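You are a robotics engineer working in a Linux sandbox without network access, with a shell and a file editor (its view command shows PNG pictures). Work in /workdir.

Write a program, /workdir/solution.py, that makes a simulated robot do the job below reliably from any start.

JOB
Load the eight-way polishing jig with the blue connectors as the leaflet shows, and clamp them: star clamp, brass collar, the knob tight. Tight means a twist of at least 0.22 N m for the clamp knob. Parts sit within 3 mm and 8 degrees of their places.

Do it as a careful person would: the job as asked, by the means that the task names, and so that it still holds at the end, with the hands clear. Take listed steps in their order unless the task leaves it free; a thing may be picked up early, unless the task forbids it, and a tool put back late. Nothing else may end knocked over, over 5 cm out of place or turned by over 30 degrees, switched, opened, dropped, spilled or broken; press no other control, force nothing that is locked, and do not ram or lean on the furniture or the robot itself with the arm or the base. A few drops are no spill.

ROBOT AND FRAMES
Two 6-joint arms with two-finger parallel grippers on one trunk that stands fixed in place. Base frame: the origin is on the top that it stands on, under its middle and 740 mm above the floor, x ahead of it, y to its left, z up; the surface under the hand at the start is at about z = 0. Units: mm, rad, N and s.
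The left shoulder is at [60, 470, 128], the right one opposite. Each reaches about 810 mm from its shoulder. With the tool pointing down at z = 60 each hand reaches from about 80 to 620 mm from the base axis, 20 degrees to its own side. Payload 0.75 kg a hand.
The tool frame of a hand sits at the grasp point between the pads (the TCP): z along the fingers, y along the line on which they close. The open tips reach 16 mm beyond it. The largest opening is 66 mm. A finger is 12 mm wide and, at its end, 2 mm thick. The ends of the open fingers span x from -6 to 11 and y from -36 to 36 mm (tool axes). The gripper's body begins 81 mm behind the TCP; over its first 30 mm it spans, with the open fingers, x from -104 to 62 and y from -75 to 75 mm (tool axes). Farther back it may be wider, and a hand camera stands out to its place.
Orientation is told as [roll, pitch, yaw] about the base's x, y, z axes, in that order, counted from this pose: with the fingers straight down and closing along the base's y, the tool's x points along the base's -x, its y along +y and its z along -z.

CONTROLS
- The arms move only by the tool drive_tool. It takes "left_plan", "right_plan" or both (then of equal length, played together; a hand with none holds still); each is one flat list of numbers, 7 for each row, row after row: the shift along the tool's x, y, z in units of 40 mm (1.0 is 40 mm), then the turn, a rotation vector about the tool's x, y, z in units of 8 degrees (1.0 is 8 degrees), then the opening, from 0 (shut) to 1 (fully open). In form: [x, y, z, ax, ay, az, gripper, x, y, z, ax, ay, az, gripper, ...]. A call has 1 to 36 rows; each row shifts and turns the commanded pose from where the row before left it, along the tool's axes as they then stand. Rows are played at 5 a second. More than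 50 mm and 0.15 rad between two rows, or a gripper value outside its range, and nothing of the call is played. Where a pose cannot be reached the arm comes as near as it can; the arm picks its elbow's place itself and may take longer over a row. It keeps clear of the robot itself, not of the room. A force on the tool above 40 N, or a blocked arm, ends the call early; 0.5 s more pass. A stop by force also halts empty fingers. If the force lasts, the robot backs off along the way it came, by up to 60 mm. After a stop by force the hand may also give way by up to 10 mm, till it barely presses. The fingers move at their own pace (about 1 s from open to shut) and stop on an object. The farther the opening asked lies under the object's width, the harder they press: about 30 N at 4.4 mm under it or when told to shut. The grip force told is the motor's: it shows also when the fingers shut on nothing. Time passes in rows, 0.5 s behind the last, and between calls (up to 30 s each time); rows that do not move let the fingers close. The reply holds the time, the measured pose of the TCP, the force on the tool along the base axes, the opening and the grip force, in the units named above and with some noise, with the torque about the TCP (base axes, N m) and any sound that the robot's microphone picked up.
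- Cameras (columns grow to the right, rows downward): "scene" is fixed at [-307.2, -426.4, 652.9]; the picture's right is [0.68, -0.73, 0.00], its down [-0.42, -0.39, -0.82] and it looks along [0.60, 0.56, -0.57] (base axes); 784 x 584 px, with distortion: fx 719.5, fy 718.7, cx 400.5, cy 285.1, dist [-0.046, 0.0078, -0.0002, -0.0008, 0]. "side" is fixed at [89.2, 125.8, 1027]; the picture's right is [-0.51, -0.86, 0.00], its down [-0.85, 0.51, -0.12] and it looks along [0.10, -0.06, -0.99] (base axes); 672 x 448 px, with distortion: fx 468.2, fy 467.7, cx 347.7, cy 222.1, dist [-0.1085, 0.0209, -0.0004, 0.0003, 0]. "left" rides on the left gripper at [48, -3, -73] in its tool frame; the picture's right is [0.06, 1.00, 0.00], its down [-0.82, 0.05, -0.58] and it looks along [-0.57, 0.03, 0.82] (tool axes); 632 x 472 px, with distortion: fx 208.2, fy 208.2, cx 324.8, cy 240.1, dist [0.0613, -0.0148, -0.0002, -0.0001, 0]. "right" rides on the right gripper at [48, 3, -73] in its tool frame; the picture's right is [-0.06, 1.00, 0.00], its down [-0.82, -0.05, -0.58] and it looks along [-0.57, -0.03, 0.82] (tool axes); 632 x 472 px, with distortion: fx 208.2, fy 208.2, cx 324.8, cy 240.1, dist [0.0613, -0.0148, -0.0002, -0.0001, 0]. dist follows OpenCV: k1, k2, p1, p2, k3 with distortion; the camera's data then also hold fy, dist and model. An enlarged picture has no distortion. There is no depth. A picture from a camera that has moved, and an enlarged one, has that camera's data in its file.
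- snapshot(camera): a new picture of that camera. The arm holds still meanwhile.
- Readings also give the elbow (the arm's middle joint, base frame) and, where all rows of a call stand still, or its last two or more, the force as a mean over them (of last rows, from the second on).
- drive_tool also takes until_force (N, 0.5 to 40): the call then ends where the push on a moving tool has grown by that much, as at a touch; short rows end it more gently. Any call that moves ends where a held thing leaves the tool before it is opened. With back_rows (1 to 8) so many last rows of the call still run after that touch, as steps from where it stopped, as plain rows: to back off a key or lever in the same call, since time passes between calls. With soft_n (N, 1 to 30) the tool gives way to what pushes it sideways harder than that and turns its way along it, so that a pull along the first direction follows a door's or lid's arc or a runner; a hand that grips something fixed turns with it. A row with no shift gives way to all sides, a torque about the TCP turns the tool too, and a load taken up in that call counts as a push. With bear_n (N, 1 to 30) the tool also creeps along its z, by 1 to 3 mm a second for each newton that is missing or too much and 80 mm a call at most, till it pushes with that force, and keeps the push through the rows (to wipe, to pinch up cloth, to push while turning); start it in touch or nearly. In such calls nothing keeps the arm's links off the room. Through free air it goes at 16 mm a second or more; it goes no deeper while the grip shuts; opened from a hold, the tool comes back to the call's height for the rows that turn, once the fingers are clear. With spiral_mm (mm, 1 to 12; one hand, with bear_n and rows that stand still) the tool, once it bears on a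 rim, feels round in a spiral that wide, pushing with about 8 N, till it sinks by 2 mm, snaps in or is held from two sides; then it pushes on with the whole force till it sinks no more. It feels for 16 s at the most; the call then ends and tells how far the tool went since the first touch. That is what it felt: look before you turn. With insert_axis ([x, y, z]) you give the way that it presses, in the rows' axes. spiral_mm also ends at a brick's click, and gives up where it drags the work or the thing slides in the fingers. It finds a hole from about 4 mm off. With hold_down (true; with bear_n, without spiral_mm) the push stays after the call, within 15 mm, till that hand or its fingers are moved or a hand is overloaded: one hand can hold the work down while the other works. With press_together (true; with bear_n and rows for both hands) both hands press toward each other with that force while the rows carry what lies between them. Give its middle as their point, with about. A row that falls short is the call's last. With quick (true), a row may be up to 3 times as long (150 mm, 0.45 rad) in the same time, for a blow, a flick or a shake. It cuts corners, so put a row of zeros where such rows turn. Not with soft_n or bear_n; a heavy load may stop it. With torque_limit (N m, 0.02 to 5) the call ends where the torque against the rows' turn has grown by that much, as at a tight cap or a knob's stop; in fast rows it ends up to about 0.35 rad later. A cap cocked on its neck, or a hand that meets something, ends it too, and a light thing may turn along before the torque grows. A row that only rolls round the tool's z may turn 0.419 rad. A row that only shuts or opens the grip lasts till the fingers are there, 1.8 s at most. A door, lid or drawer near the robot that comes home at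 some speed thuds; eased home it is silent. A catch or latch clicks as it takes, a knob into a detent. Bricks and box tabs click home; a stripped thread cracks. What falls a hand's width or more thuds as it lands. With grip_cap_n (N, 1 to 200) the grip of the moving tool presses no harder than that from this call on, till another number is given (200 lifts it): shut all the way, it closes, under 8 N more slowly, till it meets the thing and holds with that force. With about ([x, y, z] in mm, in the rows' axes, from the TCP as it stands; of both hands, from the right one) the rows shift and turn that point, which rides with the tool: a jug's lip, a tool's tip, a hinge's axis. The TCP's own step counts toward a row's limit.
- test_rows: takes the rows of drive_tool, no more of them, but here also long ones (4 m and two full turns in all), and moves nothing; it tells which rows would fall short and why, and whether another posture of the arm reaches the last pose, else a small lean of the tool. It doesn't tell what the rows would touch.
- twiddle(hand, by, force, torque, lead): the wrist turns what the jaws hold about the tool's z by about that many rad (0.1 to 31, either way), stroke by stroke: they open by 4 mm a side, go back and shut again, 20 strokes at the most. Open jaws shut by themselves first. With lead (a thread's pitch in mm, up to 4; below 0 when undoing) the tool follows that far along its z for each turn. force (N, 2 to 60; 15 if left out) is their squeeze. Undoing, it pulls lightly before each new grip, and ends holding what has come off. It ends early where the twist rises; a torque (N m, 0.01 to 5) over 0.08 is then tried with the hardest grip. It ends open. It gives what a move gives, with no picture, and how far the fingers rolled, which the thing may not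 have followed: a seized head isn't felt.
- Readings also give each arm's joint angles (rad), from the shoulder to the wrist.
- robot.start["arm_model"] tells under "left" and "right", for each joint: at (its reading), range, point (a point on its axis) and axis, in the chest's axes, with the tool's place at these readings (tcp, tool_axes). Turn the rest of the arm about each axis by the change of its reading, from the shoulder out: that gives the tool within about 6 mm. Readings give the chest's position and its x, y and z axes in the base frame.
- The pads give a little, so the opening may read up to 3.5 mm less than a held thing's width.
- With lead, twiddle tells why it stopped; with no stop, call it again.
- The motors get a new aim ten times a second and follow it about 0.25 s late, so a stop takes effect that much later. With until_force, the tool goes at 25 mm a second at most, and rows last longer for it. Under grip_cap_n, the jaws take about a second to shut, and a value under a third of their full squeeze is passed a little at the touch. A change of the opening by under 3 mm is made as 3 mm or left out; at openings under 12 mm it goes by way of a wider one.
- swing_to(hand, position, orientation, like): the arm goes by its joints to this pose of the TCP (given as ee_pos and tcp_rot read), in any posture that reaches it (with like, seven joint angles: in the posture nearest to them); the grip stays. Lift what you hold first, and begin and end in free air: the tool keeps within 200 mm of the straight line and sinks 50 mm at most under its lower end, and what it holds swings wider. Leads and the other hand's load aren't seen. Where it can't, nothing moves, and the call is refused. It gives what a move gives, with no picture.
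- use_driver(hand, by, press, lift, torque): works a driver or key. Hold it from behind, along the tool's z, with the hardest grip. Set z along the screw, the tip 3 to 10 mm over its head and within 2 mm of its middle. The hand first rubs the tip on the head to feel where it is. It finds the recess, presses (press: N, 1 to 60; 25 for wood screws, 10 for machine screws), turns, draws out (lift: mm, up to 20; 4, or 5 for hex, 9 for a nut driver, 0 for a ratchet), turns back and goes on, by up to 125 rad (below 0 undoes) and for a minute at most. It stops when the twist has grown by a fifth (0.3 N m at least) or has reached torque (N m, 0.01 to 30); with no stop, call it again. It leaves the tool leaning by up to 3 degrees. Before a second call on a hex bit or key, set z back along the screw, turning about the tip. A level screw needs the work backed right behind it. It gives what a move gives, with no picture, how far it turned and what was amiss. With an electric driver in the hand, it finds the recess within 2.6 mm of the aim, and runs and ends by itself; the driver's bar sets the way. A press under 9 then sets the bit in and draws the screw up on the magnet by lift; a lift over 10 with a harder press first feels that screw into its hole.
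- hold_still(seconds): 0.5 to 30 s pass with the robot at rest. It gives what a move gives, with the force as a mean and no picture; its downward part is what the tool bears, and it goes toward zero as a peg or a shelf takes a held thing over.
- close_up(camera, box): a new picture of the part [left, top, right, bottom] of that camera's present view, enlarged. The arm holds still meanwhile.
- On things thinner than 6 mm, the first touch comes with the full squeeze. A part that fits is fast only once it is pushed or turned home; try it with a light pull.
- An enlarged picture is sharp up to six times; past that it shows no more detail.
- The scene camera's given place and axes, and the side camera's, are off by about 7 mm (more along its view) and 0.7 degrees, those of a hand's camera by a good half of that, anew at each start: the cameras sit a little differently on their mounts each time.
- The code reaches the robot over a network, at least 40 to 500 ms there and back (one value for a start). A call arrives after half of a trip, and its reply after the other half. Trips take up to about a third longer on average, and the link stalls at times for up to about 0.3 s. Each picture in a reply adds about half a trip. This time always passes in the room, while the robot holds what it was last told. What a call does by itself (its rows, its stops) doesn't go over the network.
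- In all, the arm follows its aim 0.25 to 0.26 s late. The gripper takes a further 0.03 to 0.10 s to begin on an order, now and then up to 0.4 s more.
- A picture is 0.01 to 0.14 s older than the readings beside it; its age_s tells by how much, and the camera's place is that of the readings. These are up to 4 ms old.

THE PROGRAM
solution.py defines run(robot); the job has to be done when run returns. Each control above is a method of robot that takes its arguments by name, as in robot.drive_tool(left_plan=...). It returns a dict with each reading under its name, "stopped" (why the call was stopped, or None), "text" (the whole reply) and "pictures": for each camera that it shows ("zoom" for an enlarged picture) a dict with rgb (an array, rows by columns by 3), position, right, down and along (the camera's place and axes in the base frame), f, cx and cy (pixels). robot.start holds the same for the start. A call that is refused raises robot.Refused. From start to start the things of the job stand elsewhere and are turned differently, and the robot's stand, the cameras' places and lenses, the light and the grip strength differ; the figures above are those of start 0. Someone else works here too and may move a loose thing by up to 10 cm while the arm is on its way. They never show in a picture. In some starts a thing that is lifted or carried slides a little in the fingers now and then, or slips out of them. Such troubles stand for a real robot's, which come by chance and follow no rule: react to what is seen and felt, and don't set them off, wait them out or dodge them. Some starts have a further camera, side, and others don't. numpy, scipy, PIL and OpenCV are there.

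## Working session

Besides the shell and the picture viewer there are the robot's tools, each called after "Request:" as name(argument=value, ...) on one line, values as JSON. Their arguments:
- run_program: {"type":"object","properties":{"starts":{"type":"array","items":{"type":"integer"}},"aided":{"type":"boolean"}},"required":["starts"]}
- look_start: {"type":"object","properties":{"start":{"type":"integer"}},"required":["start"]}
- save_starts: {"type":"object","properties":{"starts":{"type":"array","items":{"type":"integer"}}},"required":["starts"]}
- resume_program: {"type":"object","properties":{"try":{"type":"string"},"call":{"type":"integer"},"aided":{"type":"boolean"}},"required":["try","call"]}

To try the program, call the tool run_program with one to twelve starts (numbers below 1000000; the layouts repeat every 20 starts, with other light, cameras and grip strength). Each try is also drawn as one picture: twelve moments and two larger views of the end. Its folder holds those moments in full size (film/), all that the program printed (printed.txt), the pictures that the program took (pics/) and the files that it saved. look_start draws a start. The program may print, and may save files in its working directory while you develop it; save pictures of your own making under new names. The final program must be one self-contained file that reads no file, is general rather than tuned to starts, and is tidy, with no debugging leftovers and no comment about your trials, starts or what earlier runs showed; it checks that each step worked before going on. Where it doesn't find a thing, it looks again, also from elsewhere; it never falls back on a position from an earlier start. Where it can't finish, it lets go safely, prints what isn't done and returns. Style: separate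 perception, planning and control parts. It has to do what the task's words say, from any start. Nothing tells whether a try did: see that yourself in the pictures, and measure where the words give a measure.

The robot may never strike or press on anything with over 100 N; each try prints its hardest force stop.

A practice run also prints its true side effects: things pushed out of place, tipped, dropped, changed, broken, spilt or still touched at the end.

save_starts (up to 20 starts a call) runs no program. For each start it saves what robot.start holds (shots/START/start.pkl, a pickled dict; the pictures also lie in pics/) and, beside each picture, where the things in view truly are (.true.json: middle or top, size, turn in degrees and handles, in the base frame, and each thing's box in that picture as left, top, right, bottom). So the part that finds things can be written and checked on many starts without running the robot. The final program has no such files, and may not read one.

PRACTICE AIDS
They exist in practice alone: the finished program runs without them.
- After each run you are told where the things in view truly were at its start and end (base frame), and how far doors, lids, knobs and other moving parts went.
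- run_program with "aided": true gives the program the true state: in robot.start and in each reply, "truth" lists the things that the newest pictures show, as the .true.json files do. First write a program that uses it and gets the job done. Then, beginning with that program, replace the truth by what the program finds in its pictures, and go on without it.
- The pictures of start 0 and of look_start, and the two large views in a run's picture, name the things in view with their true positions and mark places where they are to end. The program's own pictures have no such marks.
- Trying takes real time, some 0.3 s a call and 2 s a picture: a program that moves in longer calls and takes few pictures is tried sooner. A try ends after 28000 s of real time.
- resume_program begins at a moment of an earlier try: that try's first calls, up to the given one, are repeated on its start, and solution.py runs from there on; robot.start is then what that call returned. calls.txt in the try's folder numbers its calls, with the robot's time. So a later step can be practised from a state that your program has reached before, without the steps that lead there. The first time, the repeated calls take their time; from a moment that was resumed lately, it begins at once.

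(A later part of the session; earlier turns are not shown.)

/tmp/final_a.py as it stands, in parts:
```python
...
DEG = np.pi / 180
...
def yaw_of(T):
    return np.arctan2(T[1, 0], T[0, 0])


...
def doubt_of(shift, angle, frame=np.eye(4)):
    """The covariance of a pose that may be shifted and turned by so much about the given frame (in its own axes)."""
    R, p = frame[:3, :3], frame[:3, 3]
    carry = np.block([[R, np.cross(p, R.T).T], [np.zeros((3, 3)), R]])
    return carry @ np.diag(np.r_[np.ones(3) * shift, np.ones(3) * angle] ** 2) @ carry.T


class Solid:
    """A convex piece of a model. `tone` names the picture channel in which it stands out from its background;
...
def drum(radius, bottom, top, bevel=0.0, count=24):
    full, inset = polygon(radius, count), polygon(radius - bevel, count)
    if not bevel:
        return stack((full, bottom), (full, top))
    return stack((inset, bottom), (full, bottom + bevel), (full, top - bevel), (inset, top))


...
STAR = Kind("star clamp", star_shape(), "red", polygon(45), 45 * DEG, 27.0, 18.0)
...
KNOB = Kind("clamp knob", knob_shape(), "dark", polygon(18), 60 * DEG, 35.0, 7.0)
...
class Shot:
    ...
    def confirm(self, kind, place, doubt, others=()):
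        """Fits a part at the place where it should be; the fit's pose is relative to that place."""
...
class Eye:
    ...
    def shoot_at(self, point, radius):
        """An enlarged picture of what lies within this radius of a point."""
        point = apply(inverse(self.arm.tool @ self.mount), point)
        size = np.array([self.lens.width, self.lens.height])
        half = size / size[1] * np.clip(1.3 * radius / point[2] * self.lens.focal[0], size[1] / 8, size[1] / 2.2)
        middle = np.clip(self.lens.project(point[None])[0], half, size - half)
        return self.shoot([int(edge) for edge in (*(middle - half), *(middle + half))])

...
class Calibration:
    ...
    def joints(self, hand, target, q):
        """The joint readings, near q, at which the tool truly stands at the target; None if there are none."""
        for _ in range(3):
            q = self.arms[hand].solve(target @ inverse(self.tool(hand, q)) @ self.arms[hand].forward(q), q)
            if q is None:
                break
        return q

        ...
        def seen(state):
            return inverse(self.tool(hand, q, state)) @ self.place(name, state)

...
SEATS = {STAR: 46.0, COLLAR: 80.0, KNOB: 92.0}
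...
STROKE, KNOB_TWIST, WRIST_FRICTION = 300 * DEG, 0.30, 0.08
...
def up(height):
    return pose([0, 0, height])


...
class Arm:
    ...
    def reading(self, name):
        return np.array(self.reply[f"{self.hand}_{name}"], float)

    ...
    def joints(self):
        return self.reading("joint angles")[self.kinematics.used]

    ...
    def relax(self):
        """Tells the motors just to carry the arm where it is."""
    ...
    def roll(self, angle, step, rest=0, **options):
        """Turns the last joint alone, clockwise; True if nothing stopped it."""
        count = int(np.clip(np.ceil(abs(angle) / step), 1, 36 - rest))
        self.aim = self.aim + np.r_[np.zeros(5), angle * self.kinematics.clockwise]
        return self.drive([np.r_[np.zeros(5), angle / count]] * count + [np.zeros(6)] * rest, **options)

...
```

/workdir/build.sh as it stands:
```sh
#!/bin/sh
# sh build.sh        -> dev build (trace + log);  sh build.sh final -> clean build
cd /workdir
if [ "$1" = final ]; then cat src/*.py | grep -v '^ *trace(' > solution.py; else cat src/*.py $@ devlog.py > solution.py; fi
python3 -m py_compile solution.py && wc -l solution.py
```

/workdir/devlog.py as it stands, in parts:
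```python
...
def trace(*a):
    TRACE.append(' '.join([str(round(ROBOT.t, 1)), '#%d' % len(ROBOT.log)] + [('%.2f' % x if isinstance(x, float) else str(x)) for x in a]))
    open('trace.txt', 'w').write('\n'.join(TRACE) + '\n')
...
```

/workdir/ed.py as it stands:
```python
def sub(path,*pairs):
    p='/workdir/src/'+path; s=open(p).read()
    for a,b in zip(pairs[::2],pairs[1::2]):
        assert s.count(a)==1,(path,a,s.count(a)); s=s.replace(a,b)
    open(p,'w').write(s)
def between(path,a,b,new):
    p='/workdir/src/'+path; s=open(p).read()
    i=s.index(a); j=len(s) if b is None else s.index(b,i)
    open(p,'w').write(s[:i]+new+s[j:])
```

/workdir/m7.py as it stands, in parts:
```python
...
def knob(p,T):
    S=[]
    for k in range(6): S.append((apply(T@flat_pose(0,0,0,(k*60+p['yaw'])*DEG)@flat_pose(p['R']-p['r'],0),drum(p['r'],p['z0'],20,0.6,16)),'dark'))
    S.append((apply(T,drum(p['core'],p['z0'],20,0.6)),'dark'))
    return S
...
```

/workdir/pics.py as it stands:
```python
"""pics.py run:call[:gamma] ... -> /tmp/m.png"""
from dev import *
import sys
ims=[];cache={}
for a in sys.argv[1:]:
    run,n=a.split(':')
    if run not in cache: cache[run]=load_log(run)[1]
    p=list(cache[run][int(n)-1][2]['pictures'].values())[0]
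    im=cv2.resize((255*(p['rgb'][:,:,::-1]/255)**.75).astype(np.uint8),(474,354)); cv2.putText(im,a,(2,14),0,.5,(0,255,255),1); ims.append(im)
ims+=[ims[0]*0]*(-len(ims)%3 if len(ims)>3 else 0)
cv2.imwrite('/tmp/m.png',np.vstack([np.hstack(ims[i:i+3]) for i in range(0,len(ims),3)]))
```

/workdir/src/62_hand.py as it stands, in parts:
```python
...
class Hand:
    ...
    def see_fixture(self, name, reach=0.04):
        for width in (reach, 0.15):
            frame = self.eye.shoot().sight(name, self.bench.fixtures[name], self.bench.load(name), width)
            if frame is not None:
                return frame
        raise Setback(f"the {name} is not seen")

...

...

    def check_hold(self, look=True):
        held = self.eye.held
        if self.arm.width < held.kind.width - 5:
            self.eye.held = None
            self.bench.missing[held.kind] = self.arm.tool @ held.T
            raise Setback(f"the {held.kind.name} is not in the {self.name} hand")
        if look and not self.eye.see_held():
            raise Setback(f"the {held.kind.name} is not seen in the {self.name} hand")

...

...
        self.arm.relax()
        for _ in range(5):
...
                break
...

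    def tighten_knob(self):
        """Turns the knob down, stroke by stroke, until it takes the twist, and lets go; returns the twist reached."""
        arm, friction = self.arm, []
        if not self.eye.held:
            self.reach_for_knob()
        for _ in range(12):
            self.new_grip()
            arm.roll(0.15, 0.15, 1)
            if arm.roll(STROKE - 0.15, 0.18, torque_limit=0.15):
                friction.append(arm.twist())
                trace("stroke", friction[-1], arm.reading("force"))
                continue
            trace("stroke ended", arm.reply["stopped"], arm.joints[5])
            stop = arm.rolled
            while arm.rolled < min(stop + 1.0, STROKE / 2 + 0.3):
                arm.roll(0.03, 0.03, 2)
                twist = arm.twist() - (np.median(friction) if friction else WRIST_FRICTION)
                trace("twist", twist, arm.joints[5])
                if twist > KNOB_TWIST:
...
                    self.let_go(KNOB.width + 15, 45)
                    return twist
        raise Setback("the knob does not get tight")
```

Request:
run_program(starts=[123,131])

```text
start 123: the program ran to its end; ended at 1036 s after 634 calls; force stops 0; side effects: none; picture: runs/031_start123/film.png
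truly, at the start (base frame, mm): unpolished connector middle [190.0, 379.0, 36.0], turned -90.0 degrees; unpolished connector middle [190.0, 347.0, 36.0], turned -90.0 degrees; unpolished connector middle [190.0, 283.0, 36.0], turned -90.0 degrees; unpolished connector middle [190.0, 251.0, 36.0], turned -90.0 degrees; unpolished connector middle [190.0, -51.0, 36.0], turned -90.0 degrees; unpolished connector middle [190.0, -115.0, 36.0], turned -90.0 degrees; unpolished connector middle [190.0, -147.0, 36.0], turned -90.0 degrees; unpolished connector middle [190.0, -179.0, 36.0], turned -90.0 degrees; star clamp middle [315.0, 236.0, 17.0], turned -152.0 degrees; brass collar middle [63.0, -189.0, 6.0], turned -80.0 degrees; clamp knob middle [347.0, -131.0, 10.0], turned 103.0 degrees; eight-way polishing jig middle [255.0, 100.0, 56.0], turned -90.0 degrees; unpolished connector middle [190.0, -83.0, 36.0], turned -90.0 degrees; leaflet middle [551.0, 86.0, 133.0], turned -91.0 degrees; unpolished connector middle [190.0, 315.0, 36.0], turned -90.0 degrees; scrap tray middle [260.0, -360.0, 18.0], turned -90.0 degrees
truly, at the end (base frame, mm): unpolished connector middle [291.0, 99.0, 48.0], turned -92.0 degrees; unpolished connector middle [281.0, 125.0, 48.0], turned -47.0 degrees; unpolished connector middle [256.0, 136.0, 48.0], turned 178.0 degrees; unpolished connector middle [219.0, 101.0, 48.0], turned 88.0 degrees; unpolished connector middle [230.0, 126.0, 48.0], turned -137.0 degrees; unpolished connector middle [228.0, 76.0, 48.0], turned -46.0 degrees; unpolished connector middle [254.0, 64.0, 48.0], turned -1.0 degrees; unpolished connector middle [280.0, 74.0, 48.0], turned 44.0 degrees; star clamp middle [255.0, 100.0, 63.0], turned 179.0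 degrees; brass collar middle [255.0, 100.0, 86.0], turned -50.0 degrees; clamp knob middle [255.0, 100.0, 102.0], turned -75.0 degrees; brass thumb nut middle [255.0, -500.0, 53.0], turned -90.0 degrees; guide pulley middle [255.0, -542.0, 23.0], turned -90.0 degrees; bridge bar middle [255.0, -600.0, 41.0], turned -90.0 degrees; capstan roller middle [255.0, -600.0, 23.0], turned -90.0 degrees; guide head plate middle [255.0, -600.0, 27.0], turned -90.0 degrees
Setback: the brass collar is no longer where it was
The knob took a twist of 0.36 N m.
Done: eight connectors loaded; star clamp, collar and knob on; the knob tight.

start 131: the program ran to its end; ended at 837 s after 532 calls; force stops 0; side effects: none; picture: runs/031_start131/film.png
truly, at the start (base frame, mm): unpolished connector middle [240.0, 279.0, 36.0], turned -90.0 degrees; unpolished connector middle [240.0, 247.0, 36.0], turned -90.0 degrees; unpolished connector middle [240.0, 183.0, 36.0], turned -90.0 degrees; unpolished connector middle [240.0, 151.0, 36.0], turned -90.0 degrees; unpolished connector middle [240.0, -151.0, 36.0], turned -90.0 degrees; unpolished connector middle [240.0, -215.0, 36.0], turned -90.0 degrees; unpolished connector middle [240.0, -247.0, 36.0], turned -90.0 degrees; unpolished connector middle [240.0, -279.0, 36.0], turned -90.0 degrees; star clamp middle [128.0, 235.0, 17.0], turned 54.0 degrees; brass collar middle [418.0, 23.0, 6.0], turned -42.0 degrees; clamp knob middle [353.0, 107.0, 10.0], turned -43.0 degrees; eight-way polishing jig middle [305.0, 0.0, 56.0], turned -90.0 degrees; unpolished connector middle [240.0, -183.0, 36.0], turned -90.0 degrees; unpolished connector middle [240.0, 215.0, 36.0], turned -90.0 degrees; leaflet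 middle [595.0, 8.0, 133.0], turned -100.0 degrees; scrap tray middle [310.0, -460.0, 18.0], turned -90.0 degrees
truly, at the end (base frame, mm): unpolished connector middle [341.0, -2.0, 48.0], turned -93.0 degrees; unpolished connector middle [331.0, 25.0, 48.0], turned 133.0 degrees; unpolished connector middle [281.0, 28.0, 48.0], turned -137.0 degrees; unpolished connector middle [308.0, 36.0, 48.0], turned 177.0 degrees; unpolished connector middle [279.0, -25.0, 48.0], turned 133.0 degrees; unpolished connector middle [269.0, 3.0, 48.0], turned -92.0 degrees; unpolished connector middle [303.0, -36.0, 48.0], turned -3.0 degrees; unpolished connector middle [329.0, -27.0, 48.0], turned 43.0 degrees; star clamp middle [305.0, 0.0, 63.0], turned 87.0 degrees; brass collar middle [305.0, 0.0, 86.0], turned -31.0 degrees; clamp knob middle [305.0, 0.0, 102.0], turned 138.0 degrees; brass thumb nut middle [305.0, -600.0, 53.0], turned -90.0 degrees; scrap tray middle [310.0, -460.0, 18.0], turned -90.0 degrees; guide pulley middle [305.0, -642.0, 23.0], turned -90.0 degrees; bridge bar middle [305.0, -700.0, 41.0], turned -90.0 degrees; capstan roller middle [305.0, -700.0, 23.0], turned -90.0 degrees
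The knob took a twist of 0.32 N m.
Done: eight connectors loaded; star clamp, collar and knob on; the knob tight.
```

```bash
cd /workdir
python3 - <<'E'
from ed import *
sub('62_hand.py','''                if twist > KNOB_TWIST:
''','''                if twist > KNOB_TWIST:
                    self.ease_back()
''','''    def tighten_knob(self):''','''    def ease_back(self):
        """The twist takes the loaded jig along within the play of its nest. Turns it back to the middle, with far
        less torque than would undo the knob."""
        self.arm.relax()
        for _ in range(5):
            if self.star_turn() > -0.7 * DEG:
                break
            self.arm.roll(-0.016, 0.016, 2)

    def tighten_knob(self):''','''    def check_hold(self, look=True):''','''    def star_turn(self):
        """How far the star clamp on the post is turned against the jig's base; 0 if it is not seen."""
        seat = self.see_fixture("jig") @ up(SEATS[STAR])
        above = [Solid(drum(KNOB.radius, STAR.height, SEATS[KNOB] + KNOB.height - SEATS[STAR]))]
        fit = self.eye.shoot_at(seat[:3, 3], STAR.radius + 15).confirm(STAR, seat, doubt_of(1, [0.005, 0.005, 0.06]), above)
        trace("star turn", fit.support, fit.count, yaw_of(fit.T) / DEG, fit.T[:3, 3], self.arm.reading("wrist_torque"), self.arm.joints[5] / DEG)
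        return yaw_of(fit.T) if fit.support > 0.4 else 0.0

    def check_hold(self, look=True):''')
E
sh build.sh
```

```text
1932 solution.py
```

Request:
run_program(starts=[131,86], aided=true)

```text
start 131: the program ran to its end; ended at 547 s after 357 calls; force stops 0; side effects: none; picture: runs/032_start131/film.png
truly, at the start (base frame, mm): unpolished connector middle [240.0, 279.0, 36.0], turned -90.0 degrees; unpolished connector middle [240.0, 247.0, 36.0], turned -90.0 degrees; unpolished connector middle [240.0, 183.0, 36.0], turned -90.0 degrees; unpolished connector middle [240.0, 151.0, 36.0], turned -90.0 degrees; unpolished connector middle [240.0, -151.0, 36.0], turned -90.0 degrees; unpolished connector middle [240.0, -215.0, 36.0], turned -90.0 degrees; unpolished connector middle [240.0, -247.0, 36.0], turned -90.0 degrees; unpolished connector middle [240.0, -279.0, 36.0], turned -90.0 degrees; star clamp middle [128.0, 235.0, 17.0], turned 54.0 degrees; brass collar middle [418.0, 23.0, 6.0], turned -42.0 degrees; clamp knob middle [353.0, 107.0, 10.0], turned -43.0 degrees; eight-way polishing jig middle [305.0, 0.0, 56.0], turned -90.0 degrees; unpolished connector middle [240.0, -183.0, 36.0], turned -90.0 degrees; unpolished connector middle [240.0, 215.0, 36.0], turned -90.0 degrees; leaflet middle [595.0, 8.0, 133.0], turned -100.0 degrees; scrap tray middle [310.0, -460.0, 18.0], turned -90.0 degrees
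truly, at the end (base frame, mm): unpolished connector middle [341.0, 0.0, 48.0], turned -90.0 degrees; unpolished connector middle [331.0, 26.0, 48.0], turned 135.0 degrees; unpolished connector middle [164.0, 37.0, 26.0], turned -180.0 degrees; unpolished connector middle [240.0, 151.0, 36.0], turned -90.0 degrees; unpolished connector middle [270.0, 1.0, 48.0], turned -90.0 degrees; unpolished connector middle [280.0, -25.0, 48.0], turned 135.0 degrees; unpolished connector middle [306.0, -35.0, 48.0], turned 0.0 degrees; unpolished connector middle [331.0, -25.0, 48.0], turned 45.0 degrees; star clamp middle [128.0, 235.0, 17.0], turned 54.0 degrees; brass collar middle [418.0, 23.0, 6.0], turned -42.0 degrees; clamp knob middle [353.0, 107.0, 10.0], turned -43.0 degrees; brass thumb nut middle [305.0, -600.0, 53.0], turned -90.0 degrees; scrap tray middle [310.0, -460.0, 18.0], turned -90.0 degrees; guide pulley middle [305.0, -642.0, 23.0], turned -90.0 degrees; bridge bar middle [305.0, -700.0, 41.0], turned -90.0 degrees; capstan roller middle [305.0, -700.0, 23.0], turned -90.0 degrees
409 Setback: the jig is not seen
438 Setback: the jig is not seen
462 Setback: the jig is not seen
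478 Setback: the jig is not seen
499 Setback: the jig is not seen
520 Setback: the jig is not seen
520 Stopped: a step failed again and again. Not done: loading the connectors; putting on the star clamp; putting on the collar; screwing the knob tight.

start 86: the program ran to its end; ended at 816 s after 563 calls; force stops 0; side effects: none; picture: runs/032_start86/film.png
truly, at the start (base frame, mm): unpolished connector middle [240.0, 429.0, 36.0], turned -90.0 degrees; unpolished connector middle [240.0, 397.0, 36.0], turned -90.0 degrees; unpolished connector middle [240.0, 333.0, 36.0], turned -90.0 degrees; unpolished connector middle [240.0, 301.0, 36.0], turned -90.0 degrees; unpolished connector middle [240.0, -1.0, 36.0], turned -90.0 degrees; unpolished connector middle [240.0, -65.0, 36.0], turned -90.0 degrees; unpolished connector middle [240.0, -97.0, 36.0], turned -90.0 degrees; unpolished connector middle [240.0, -129.0, 36.0], turned -90.0 degrees; star clamp middle [72.0, 196.0, 17.0], turned -42.0 degrees; brass collar middle [112.0, -129.0, 6.0], turned 76.0 degrees; clamp knob middle [170.0, 74.0, 10.0], turned 160.0 degrees; brass thumb nut middle [305.0, -450.0, 53.0], turned -90.0 degrees; bridge bar middle [305.0, -550.0, 41.0], turned -90.0 degrees; guide pulley middle [305.0, -492.0, 23.0], turned -90.0 degrees; capstan roller middle [305.0, -550.0, 23.0], turned -90.0 degrees; leaflet middle [569.0, -550.0, 133.0], turned -90.0 degrees
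truly, at the end (base frame, mm): unpolished connector middle [341.0, 149.0, 48.0], turned -91.0 degrees; unpolished connector middle [305.0, 186.0, 48.0], turned -1.0 degrees; unpolished connector middle [279.0, 175.0, 48.0], turned -136.0 degrees; unpolished connector middle [269.0, 150.0, 48.0], turned 89.0 degrees; unpolished connector middle [330.0, 125.0, 48.0], turned -136.0 degrees; unpolished connector middle [330.0, 176.0, 48.0], turned 134.0 degrees; unpolished connector middle [280.0, 124.0, 48.0], turned -46.0 degrees; unpolished connector middle [305.0, 114.0, 48.0], turned -1.0 degrees; star clamp middle [305.0, 150.0, 63.0], turned -91.0 degrees; brass collar middle [305.0, 150.0, 86.0], turned 85.0 degrees; clamp knob middle [305.0, 150.0, 102.0], turned 6.0 degrees; brass thumb nut middle [305.0, -450.0, 53.0], turned -90.0 degrees; bridge bar middle [305.0, -550.0, 41.0], turned -90.0 degrees; guide pulley middle [305.0, -492.0, 23.0], turned -90.0 degrees; capstan roller middle [305.0, -550.0, 23.0], turned -90.0 degrees; unpolished connector middle [240.0, 365.0, 36.0], turned -90.0 degrees
807 The knob took a twist of 0.33 N m.
807 Done: eight connectors loaded; star clamp, collar and knob on; the knob tight.
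```

```bash
cd /workdir; awk '$1>355 && $1<470' runs/032_start131/trace.txt | cut -c1-140; echo; grep "star turn\|twist" runs/032_start86/trace.txt | cut -c1-150
```

```text
355.2 #231 sight jig 0.60 235 [ 0.09 -0.17  0.24]
355.2 #231 align [ 2.06 -1.51  3.  ] [-0.77  0.37  0.08]
357.6 #233 sight jig 0.65 266 [-0.53  0.31 -0.45]
357.6 #233 align [-0.27  0.23 -0.91] [ 0.23 -0.12 -0.02]
357.6 #234 held blue connector 0.72 78 [ 0.85  0.03  0.58  0.   -0.04 -0.01]
361.0 #236 sight jig 0.61 230 [-0.92 -0.21 -0.91]
361.0 #236 foot [ 0.34 -1.08  7.22] [-0.26 -0.21  0.52] [ 3.6 -5.4  7. ]
363.8 #238 sight jig 0.58 215 [-0.6  -0.31 -0.48]
363.8 #238 foot [ 0.26 -0.87  6.83] [-0.16 -0.19  0.55] [-0.5  0.6  7.7]
365.6 #240 sight jig 0.61 228 [-0.28 -0.33 -0.64]
365.6 #240 foot [ 0.13 -1.05  7.  ] [-0.42 -0.15  0.55] [ 2.4 -2.8 12.2]
371.8 #242 sight jig 0.55 197 [-0.41  0.06 -0.6 ]
371.8 #242 foot [-0.75  0.19  0.74] [-0.47 -0.02  0.25] [-4.7  5.8 -3.4]
377.1 #246 sight jig 0.69 296 [-0.03  0.15  0.47]
377.1 #247 stands 0.81 57 [ 0.47 -0.04  0.14] [-0.25 -0.19 -0.04] blue
377.1 #247 plan left 12.00 rack 2 [238.82 184.31] 2
386.9 #250 sight rack 2 0.63 113 [ 0.08 -0.46  1.18]
386.9 #250 align [-0.16  0.23 -0.71] [-0.24 -0.12  0.25]
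389.7 #253 sight rack 2 0.68 138 [0.35 0.04 1.07]
389.7 #253 align [0.1  0.1  1.08] [-0.02 -0.18 -0.09]
391.9 #255 sight rack 2 0.71 141 [ 0.97 -0.42  1.29]
391.9 #255 around blue connector [-0.43 -0.03  0.15]
396.0 #258 held blue connector 0.67 79 [-1.76 -0.1  -1.69 -0.    0.04 -0.  ]
396.0 #258   slid 1.00 0.50 [-1.54 -0.08 -1.76  0.   -0.08 -0.  ]
403.7 #260 held blue connector 0.66 74 [-0.08 -0.04 -0.51  0.   -0.05  0.01]
403.7 #261 sight jig 0.58 244 [-0.44 -0.06  0.4 ]
403.7 #261 align [0.82 1.63 0.46] [ 0.05 -2.82  0.71]
406.3 #263 sight jig 0.57 245 [-0.32  0.36  0.01]
406.3 #263 align [-0.66 -0.21 -0.36] [-0.14 -0.01 -0.41]
409.1 #265 sight jig 0.44 166 [-0.4   0.6  -0.74]
409.1 #266 sight jig 0.45 170 [-0.36  0.54 -0.67]
409.1 #266 PRINT Setback: the jig is not seen
418.1 #270 held blue connector 0.71 79 [ 0.18  0.06 -0.24  0.   -0.05  0.  ]
418.1 #271 sight jig 0.58 251 [-0.43  0.36  0.07]
418.1 #271 align [-0.04 -0.56 -0.7 ] [ 0.04  0.18 -0.13]
421.2 #273 sight jig 0.47 176 [-0.86 -0.32  0.07]
421.2 #273 align [-1.57 -1.69  1.31] [ 0.02 -0.53  0.33]
423.6 #275 sight jig 0.46 182 [-0.3  -0.15  0.15]
423.6 #275 align [1.16 1.09 0.72] [-0.05  0.24 -0.4 ]
426.0 #277 sight jig 0.46 182 [-0.5   0.46 -0.62]
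426.0 #277 align [ 1.6   0.29 -0.02] [-0.11  0.15 -0.15]
428.4 #279 sight jig 0.45 179 [-0.1  -0.81  0.9 ]
428.4 #279 align [ 1.29  0.63 -0.61] [-0.19  0.22 -0.34]
430.7 #281 sight jig 0.47 176 [-0.19 -0.62  0.89]
430.7 #281 align [ 2.96 -0.52  1.71] [-0.22 -0.07  0.08]
433.1 #283 sight jig 0.45 175 [-0.27  0.26  0.31]
433.1 #284 sight jig 0.45 177 [-0.25  0.23  0.39]
433.1 #284 align [-0.34 -0.1  -1.04] [-0.12  0.12  0.24]
433.1 #285 held blue connector 0.78 88 [ 0.27 -0.02 -0.37  0.   -0.06  0.  ]
433.1 #285   slid 0.83 0.67 [ 0.26 -0.03 -0.5   0.   -0.09  0.  ]
437.5 #287 sight jig 0.40 148 [-0.61 -0.54  0.49]
437.5 #288 sight jig 0.42 154 [-0.62 -0.54  0.55]
437.5 #288 PRINT Setback: the jig is not seen
447.0 #292 held blue connector 0.80 86 [-0.24  0.07 -0.71  0.   -0.06 -0.01]
447.0 #292   slid 0.88 0.67 [-0.2   0.01 -0.9   0.   -0.09  0.  ]
447.0 #293 sight jig 0.60 271 [-0.18  0.21  0.09]
447.0 #293 align [-0.67  2.52  0.78] [-0.03 -0.03 -1.17]
450.1 #295 sight jig 0.61 258 [-0.47  0.1  -0.16]
450.1 #295 align [-0.29 -0.56  0.45] [-0.    0.13  0.03]
452.8 #297 sight jig 0.49 193 [-0.57 -0.46  0.83]
452.8 #297 align [-1.08 -0.34 -0.42] [-0.16 -0.11  0.01]
455.2 #299 sight jig 0.49 193 [-0.7  -0.29  0.1 ]
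455.2 #299 align [ 1.05  0.7  -0.13] [ 0.02 -0.04 -0.07]
457.6 #301 sight jig 0.48 188 [-0.29 -0.46  0.24]
457.6 #301 align [ 0.26 -0.09 -0.7 ] [0.28 0.19 0.22]
457.6 #302 held blue connector 0.75 86 [ 0.42 -0.02 -0.19  0.   -0.05  0.01]
457.6 #302   slid 1.00 0.67 [ 0.41 -0.03 -0.31  0.   -0.08  0.01]
461.6 #304 sight jig 0.41 153 [-1.04  0.26 -0.2 ]
461.6 #305 sight jig 0.41 152 [-1.07  0.27 -0.15]
461.6 #305 PRINT Setback: the jig is not seen

763.4 #512 twist 0.05 1.98
766.7 #515 twist 0.11 1.95
770.0 #518 twist 0.17 1.93
773.4 #521 twist 0.21 1.91
776.7 #524 twist 0.25 1.88
780.0 #527 twist 0.23 1.85
783.3 #530 twist 0.24 1.82
786.6 #533 twist 0.27 1.79
790.0 #536 twist 0.28 1.77
793.3 #539 twist 0.33 1.74
794.1 #542 star turn 0.63 171 -1.60 [-0.21 -0.09 -0.01] [-0.08  0.09  0.01] 99.41
795.7 #545 star turn 0.62 168 -1.56 [-0.17 -0.07 -0.06] [-0.07  0.15 -0.08] 99.69
797.3 #548 star turn 0.65 175 -1.32 [-0.21 -0.02 -0.03] [-0.17  0.03 -0.15] 100.38
798.9 #551 star turn 0.62 168 -0.85 [-0.28 -0.04 -0.28] [-0.02  0.11 -0.12] 101.30
800.5 #554 star turn 0.61 164 -0.70 [-0.22 -0.01 -0.32] [-0.31  0.   -0.19] 101.99
807.0 #560 PRINT The knob took a twist of 0.33 N m.
```

```bash
cd /workdir && wc -l src/* && cat src/36_eye.py
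```

```text
  155 src/10_geometry.py
  128 src/20_parts.py
   63 src/30_view.py
  139 src/32_fit.py
   92 src/34_top.py
  148 src/36_eye.py
   98 src/50_kin.py
   61 src/52_calib.py
  205 src/54_plan.py
  163 src/60_arm.py
  368 src/62_hand.py
  285 src/70_job.py
 1905 total


# ======================================================================================
# Perception: what the camera on a hand sees
# ======================================================================================

REACHES = [0.03, 0.02, 0.01, 0.007]
FINGER_BOX, HELD_BOX = [195, 130, 455, 325], [190, 110, 450, 305]


class Shot:
    """A picture from a hand's camera, with what the arm read at that moment."""

    def __init__(self, eye, picture):
        self.eye, self.view, self.held = eye, View(picture), eye.held
        self.joints, self.width = eye.arm.joints, eye.arm.width

    @property
    def camera(self):
        return self.eye.calibration.tool(self.eye.hand, self.joints) @ self.eye.mount

    def screens(self):
        """What is in the way of the view: the fingers and what they hold."""
        tool = inverse(self.eye.mount)
        screens = [(finger_shape(self.width), tool, 1.0)]
        return screens + ([(self.held.kind.shape, tool @ self.held.T, 1.5)] if self.held else [])

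    def top_view(self):
        tips = [[FINGER_MIDDLE + 5, side * self.width / 2, FINGER_TIP] for side in (-1, 1)]
        return TopView(self.view, self.camera, self.view.project(apply(inverse(self.eye.mount), tips))[:, 1].min() - 4)

    def identify(self, kind, guess, any_yaw=True, swing=0.006, slack=(8, 8, 1.2), others=()):
        """Fits a thing that stands upright near the guess; the fit's pose is in the base frame.

        `others` are solids, in the guess's frame, that may hide it."""
        camera, fits = self.camera, []
        screens = self.screens() + [(others, inverse(camera) @ guess, 0.5)]
        round_one = any_yaw and kind.period and len(kind.outline) > 4
        for yaw in np.arange(0, kind.period - 0.01, 15 * DEG) if round_one else [0.0]:
            T = inverse(camera) @ guess @ flat_pose(0, 0, 0, yaw)
            doubt = doubt_of(slack, [0.004, 0.004, 0.15]) + doubt_of(0.3, swing, inverse(T))
            for shape in kind.looks:
                swung = swing_onto(self.view, shape, T, max(0.04, 1.5 * slack[0] / norm(T[:3, 3])), screens)
                fits += [fit_outline(self.view, shape, T, doubt, REACHES, screens, start, 0.4 if kind.width else 0.0)
                         for start in ([swung, T] if kind.width else [swung])]
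        best = max(fits, key=lambda fit: fit.count)
        best.T = camera @ best.T
        return best

    def sight(self, name, kind, others=(), reach=0.04):
        """Fits a fixed thing and lets the calibration learn from it. Returns its pose as seen, or None."""
        eye = self.eye
        expected, doubt, _ = eye.calibration.expect(eye.hand, self.joints, name)
        guess = inverse(eye.mount) @ expected
        screens = self.screens() + [(others, guess, 1.0)]
        fit = max((fit_outline(self.view, shape, guess, 2 * doubt, REACHES, screens,
                               swing_onto(self.view, shape, guess, reach, screens)) for shape in kind.looks),
                  key=lambda fit: fit.count)
        trace("sight", name, fit.support, fit.count, (inverse(guess) @ fit.T)[:3, 3])
        if fit.support < 0.45 or fit.count < 50:
            return None
        eye.calibration.correct(eye.hand, self.joints, name, eye.mount @ fit.T, 4 * fit.covariance)
        return self.camera @ fit.T

    def content(self, place):
        """What stands in the holder at this place: "blue", "other" or None."""
        points = [[x, y, z] for x in (-2, 0, 2) for y in (-2, 0, 2) for z in (16, 20, 24, 28)]
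        r, g, b = sample(self.view.rgb, self.view.project(apply(inverse(self.camera) @ place, points))[None])[0].T + 15
        if np.mean((b > 1.35 * r) & (b > 0.95 * g)) > 0.4:
            return "blue"
        return "other" if np.mean(g > 1.3 * r) > 0.4 else None

    def confirm(self, kind, place, doubt, others=()):
        """Fits a part at the place where it should be; the fit's pose is relative to that place."""
        guess = inverse(self.camera) @ place
        fit = fit_outline(self.view, kind.shape, guess, doubt, [0.02, 0.012, 0.008, 0.005],
                          self.screens() + [(others, guess, 0.5)])
        fit.T = inverse(guess) @ fit.T
        return fit


class Held:
    """A part between the fingers. `T` is its pose in the tool's frame, `gripped` the pose from which it may have crept."""

    def __init__(self, kind, T):
        self.kind, self.T, self.gripped = kind, T, T

    @property
    def upright(self):
        return self.T[2, 2] < -np.cos(7 * DEG)


class Eye:
    """The camera on one hand. `mount` is its true pose in the tool's frame, `held` what the fingers hold."""

    def __init__(self, arm):
        self.arm, self.robot, self.hand, self.calibration = arm, arm.robot, arm.hand, arm.calibration
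        self.mount, self.mount_support, self.held = None, 0.0, None
        self.lens = View(self.robot.start["pictures"][self.hand])

    def shoot(self, box=None):
        if box is None:
            return Shot(self, self.robot.snapshot(camera=self.hand)["pictures"][self.hand])
        return Shot(self, self.robot.close_up(camera=self.hand, box=box)["pictures"]["zoom"])

    def shoot_at(self, point, radius):
        """An enlarged picture of what lies within this radius of a point."""
        point = apply(inverse(self.arm.tool @ self.mount), point)
        size = np.array([self.lens.width, self.lens.height])
        half = size / size[1] * np.clip(1.3 * radius / point[2] * self.lens.focal[0], size[1] / 8, size[1] / 2.2)
        middle = np.clip(self.lens.project(point[None])[0], half, size - half)
        return self.shoot([int(edge) for edge in (*(middle - half), *(middle + half))])

    def find_mount(self):
        """Finds how the camera sits on the hand from the outline of the open fingers."""
        view, fingers = self.shoot(FINGER_BOX).view, finger_shape(self.arm.width)
        told = inverse(self.arm.told_tool) @ view.told
        fits = [fit_outline(view, fingers, inverse(told), doubt_of([3, 3, 5], 0.005, told), [0.02, 0.012, 0.008, 0.005],
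                            start=swing_onto(view, fingers, pose([0, 0, depth]) @ inverse(told), 0.13))
                for depth in (-9, -4.5, 0, 4.5, 9)]
        best = max(fits, key=lambda fit: fit.count)
        if self.mount is None or best.support > self.mount_support:
            self.mount, self.mount_support = inverse(best.T), best.support

    def see_held(self):
        """Looks how the part sits in the fingers now. True if it is seen there."""
        held, view, tool = self.held, self.shoot(HELD_BOX).view, inverse(self.mount)
        shape, guess, fingers = held.kind.shape, tool @ held.gripped, [(finger_shape(self.arm.width), tool, 0.2)]
        pinch = inverse(held.gripped) @ pose([FINGER_MIDDLE, 0, FINGER_TIP - 2])

        def fit(doubt, start):
            return fit_outline(view, shape, guess, doubt, [0.03, 0.02, 0.012, 0.008, 0.005], fingers, start, 0.15)

        def slid(down, tilt):
            start = guess @ pinch @ nudge(np.array([0, 0, down, 0, tilt, 0])) @ inverse(pinch)
            return fit(doubt_of([3, 0.7, 4], [0.02, 0.2, 0.05], pinch), swing_onto(view, shape, start, 0.06, fingers))

        best = fit(doubt_of([1.3, 0.7, 2.5], [0.02, 0.08, 0.03], pinch), tool @ held.T)
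        trace("held", held.kind.name, best.support, best.count, six_of(inverse(guess) @ best.T))
        if best.ends < 0.72:
            other = max((slid(down, tilt) for down in (0, 5) for tilt in np.linspace(-0.3, 0.3, 7)),
                        key=lambda other: other.ends + other.support)
            trace("  slid", other.ends, best.ends, six_of(inverse(guess) @ other.T))
            if other.ends > best.ends + 0.21 and other.support > 0.45:
                best, held.gripped = other, self.mount @ other.T
        if best.support > 0.3:
            held.T = self.mount @ best.T
        return best.support > 0.3
```

```bash
cd /workdir && python3 pics.py 032_start131:263 032_start131:265 032_start131:287; ls runs | tail -5
```

```text
030_start110
031_start123
031_start131
032_start131
032_start86
```

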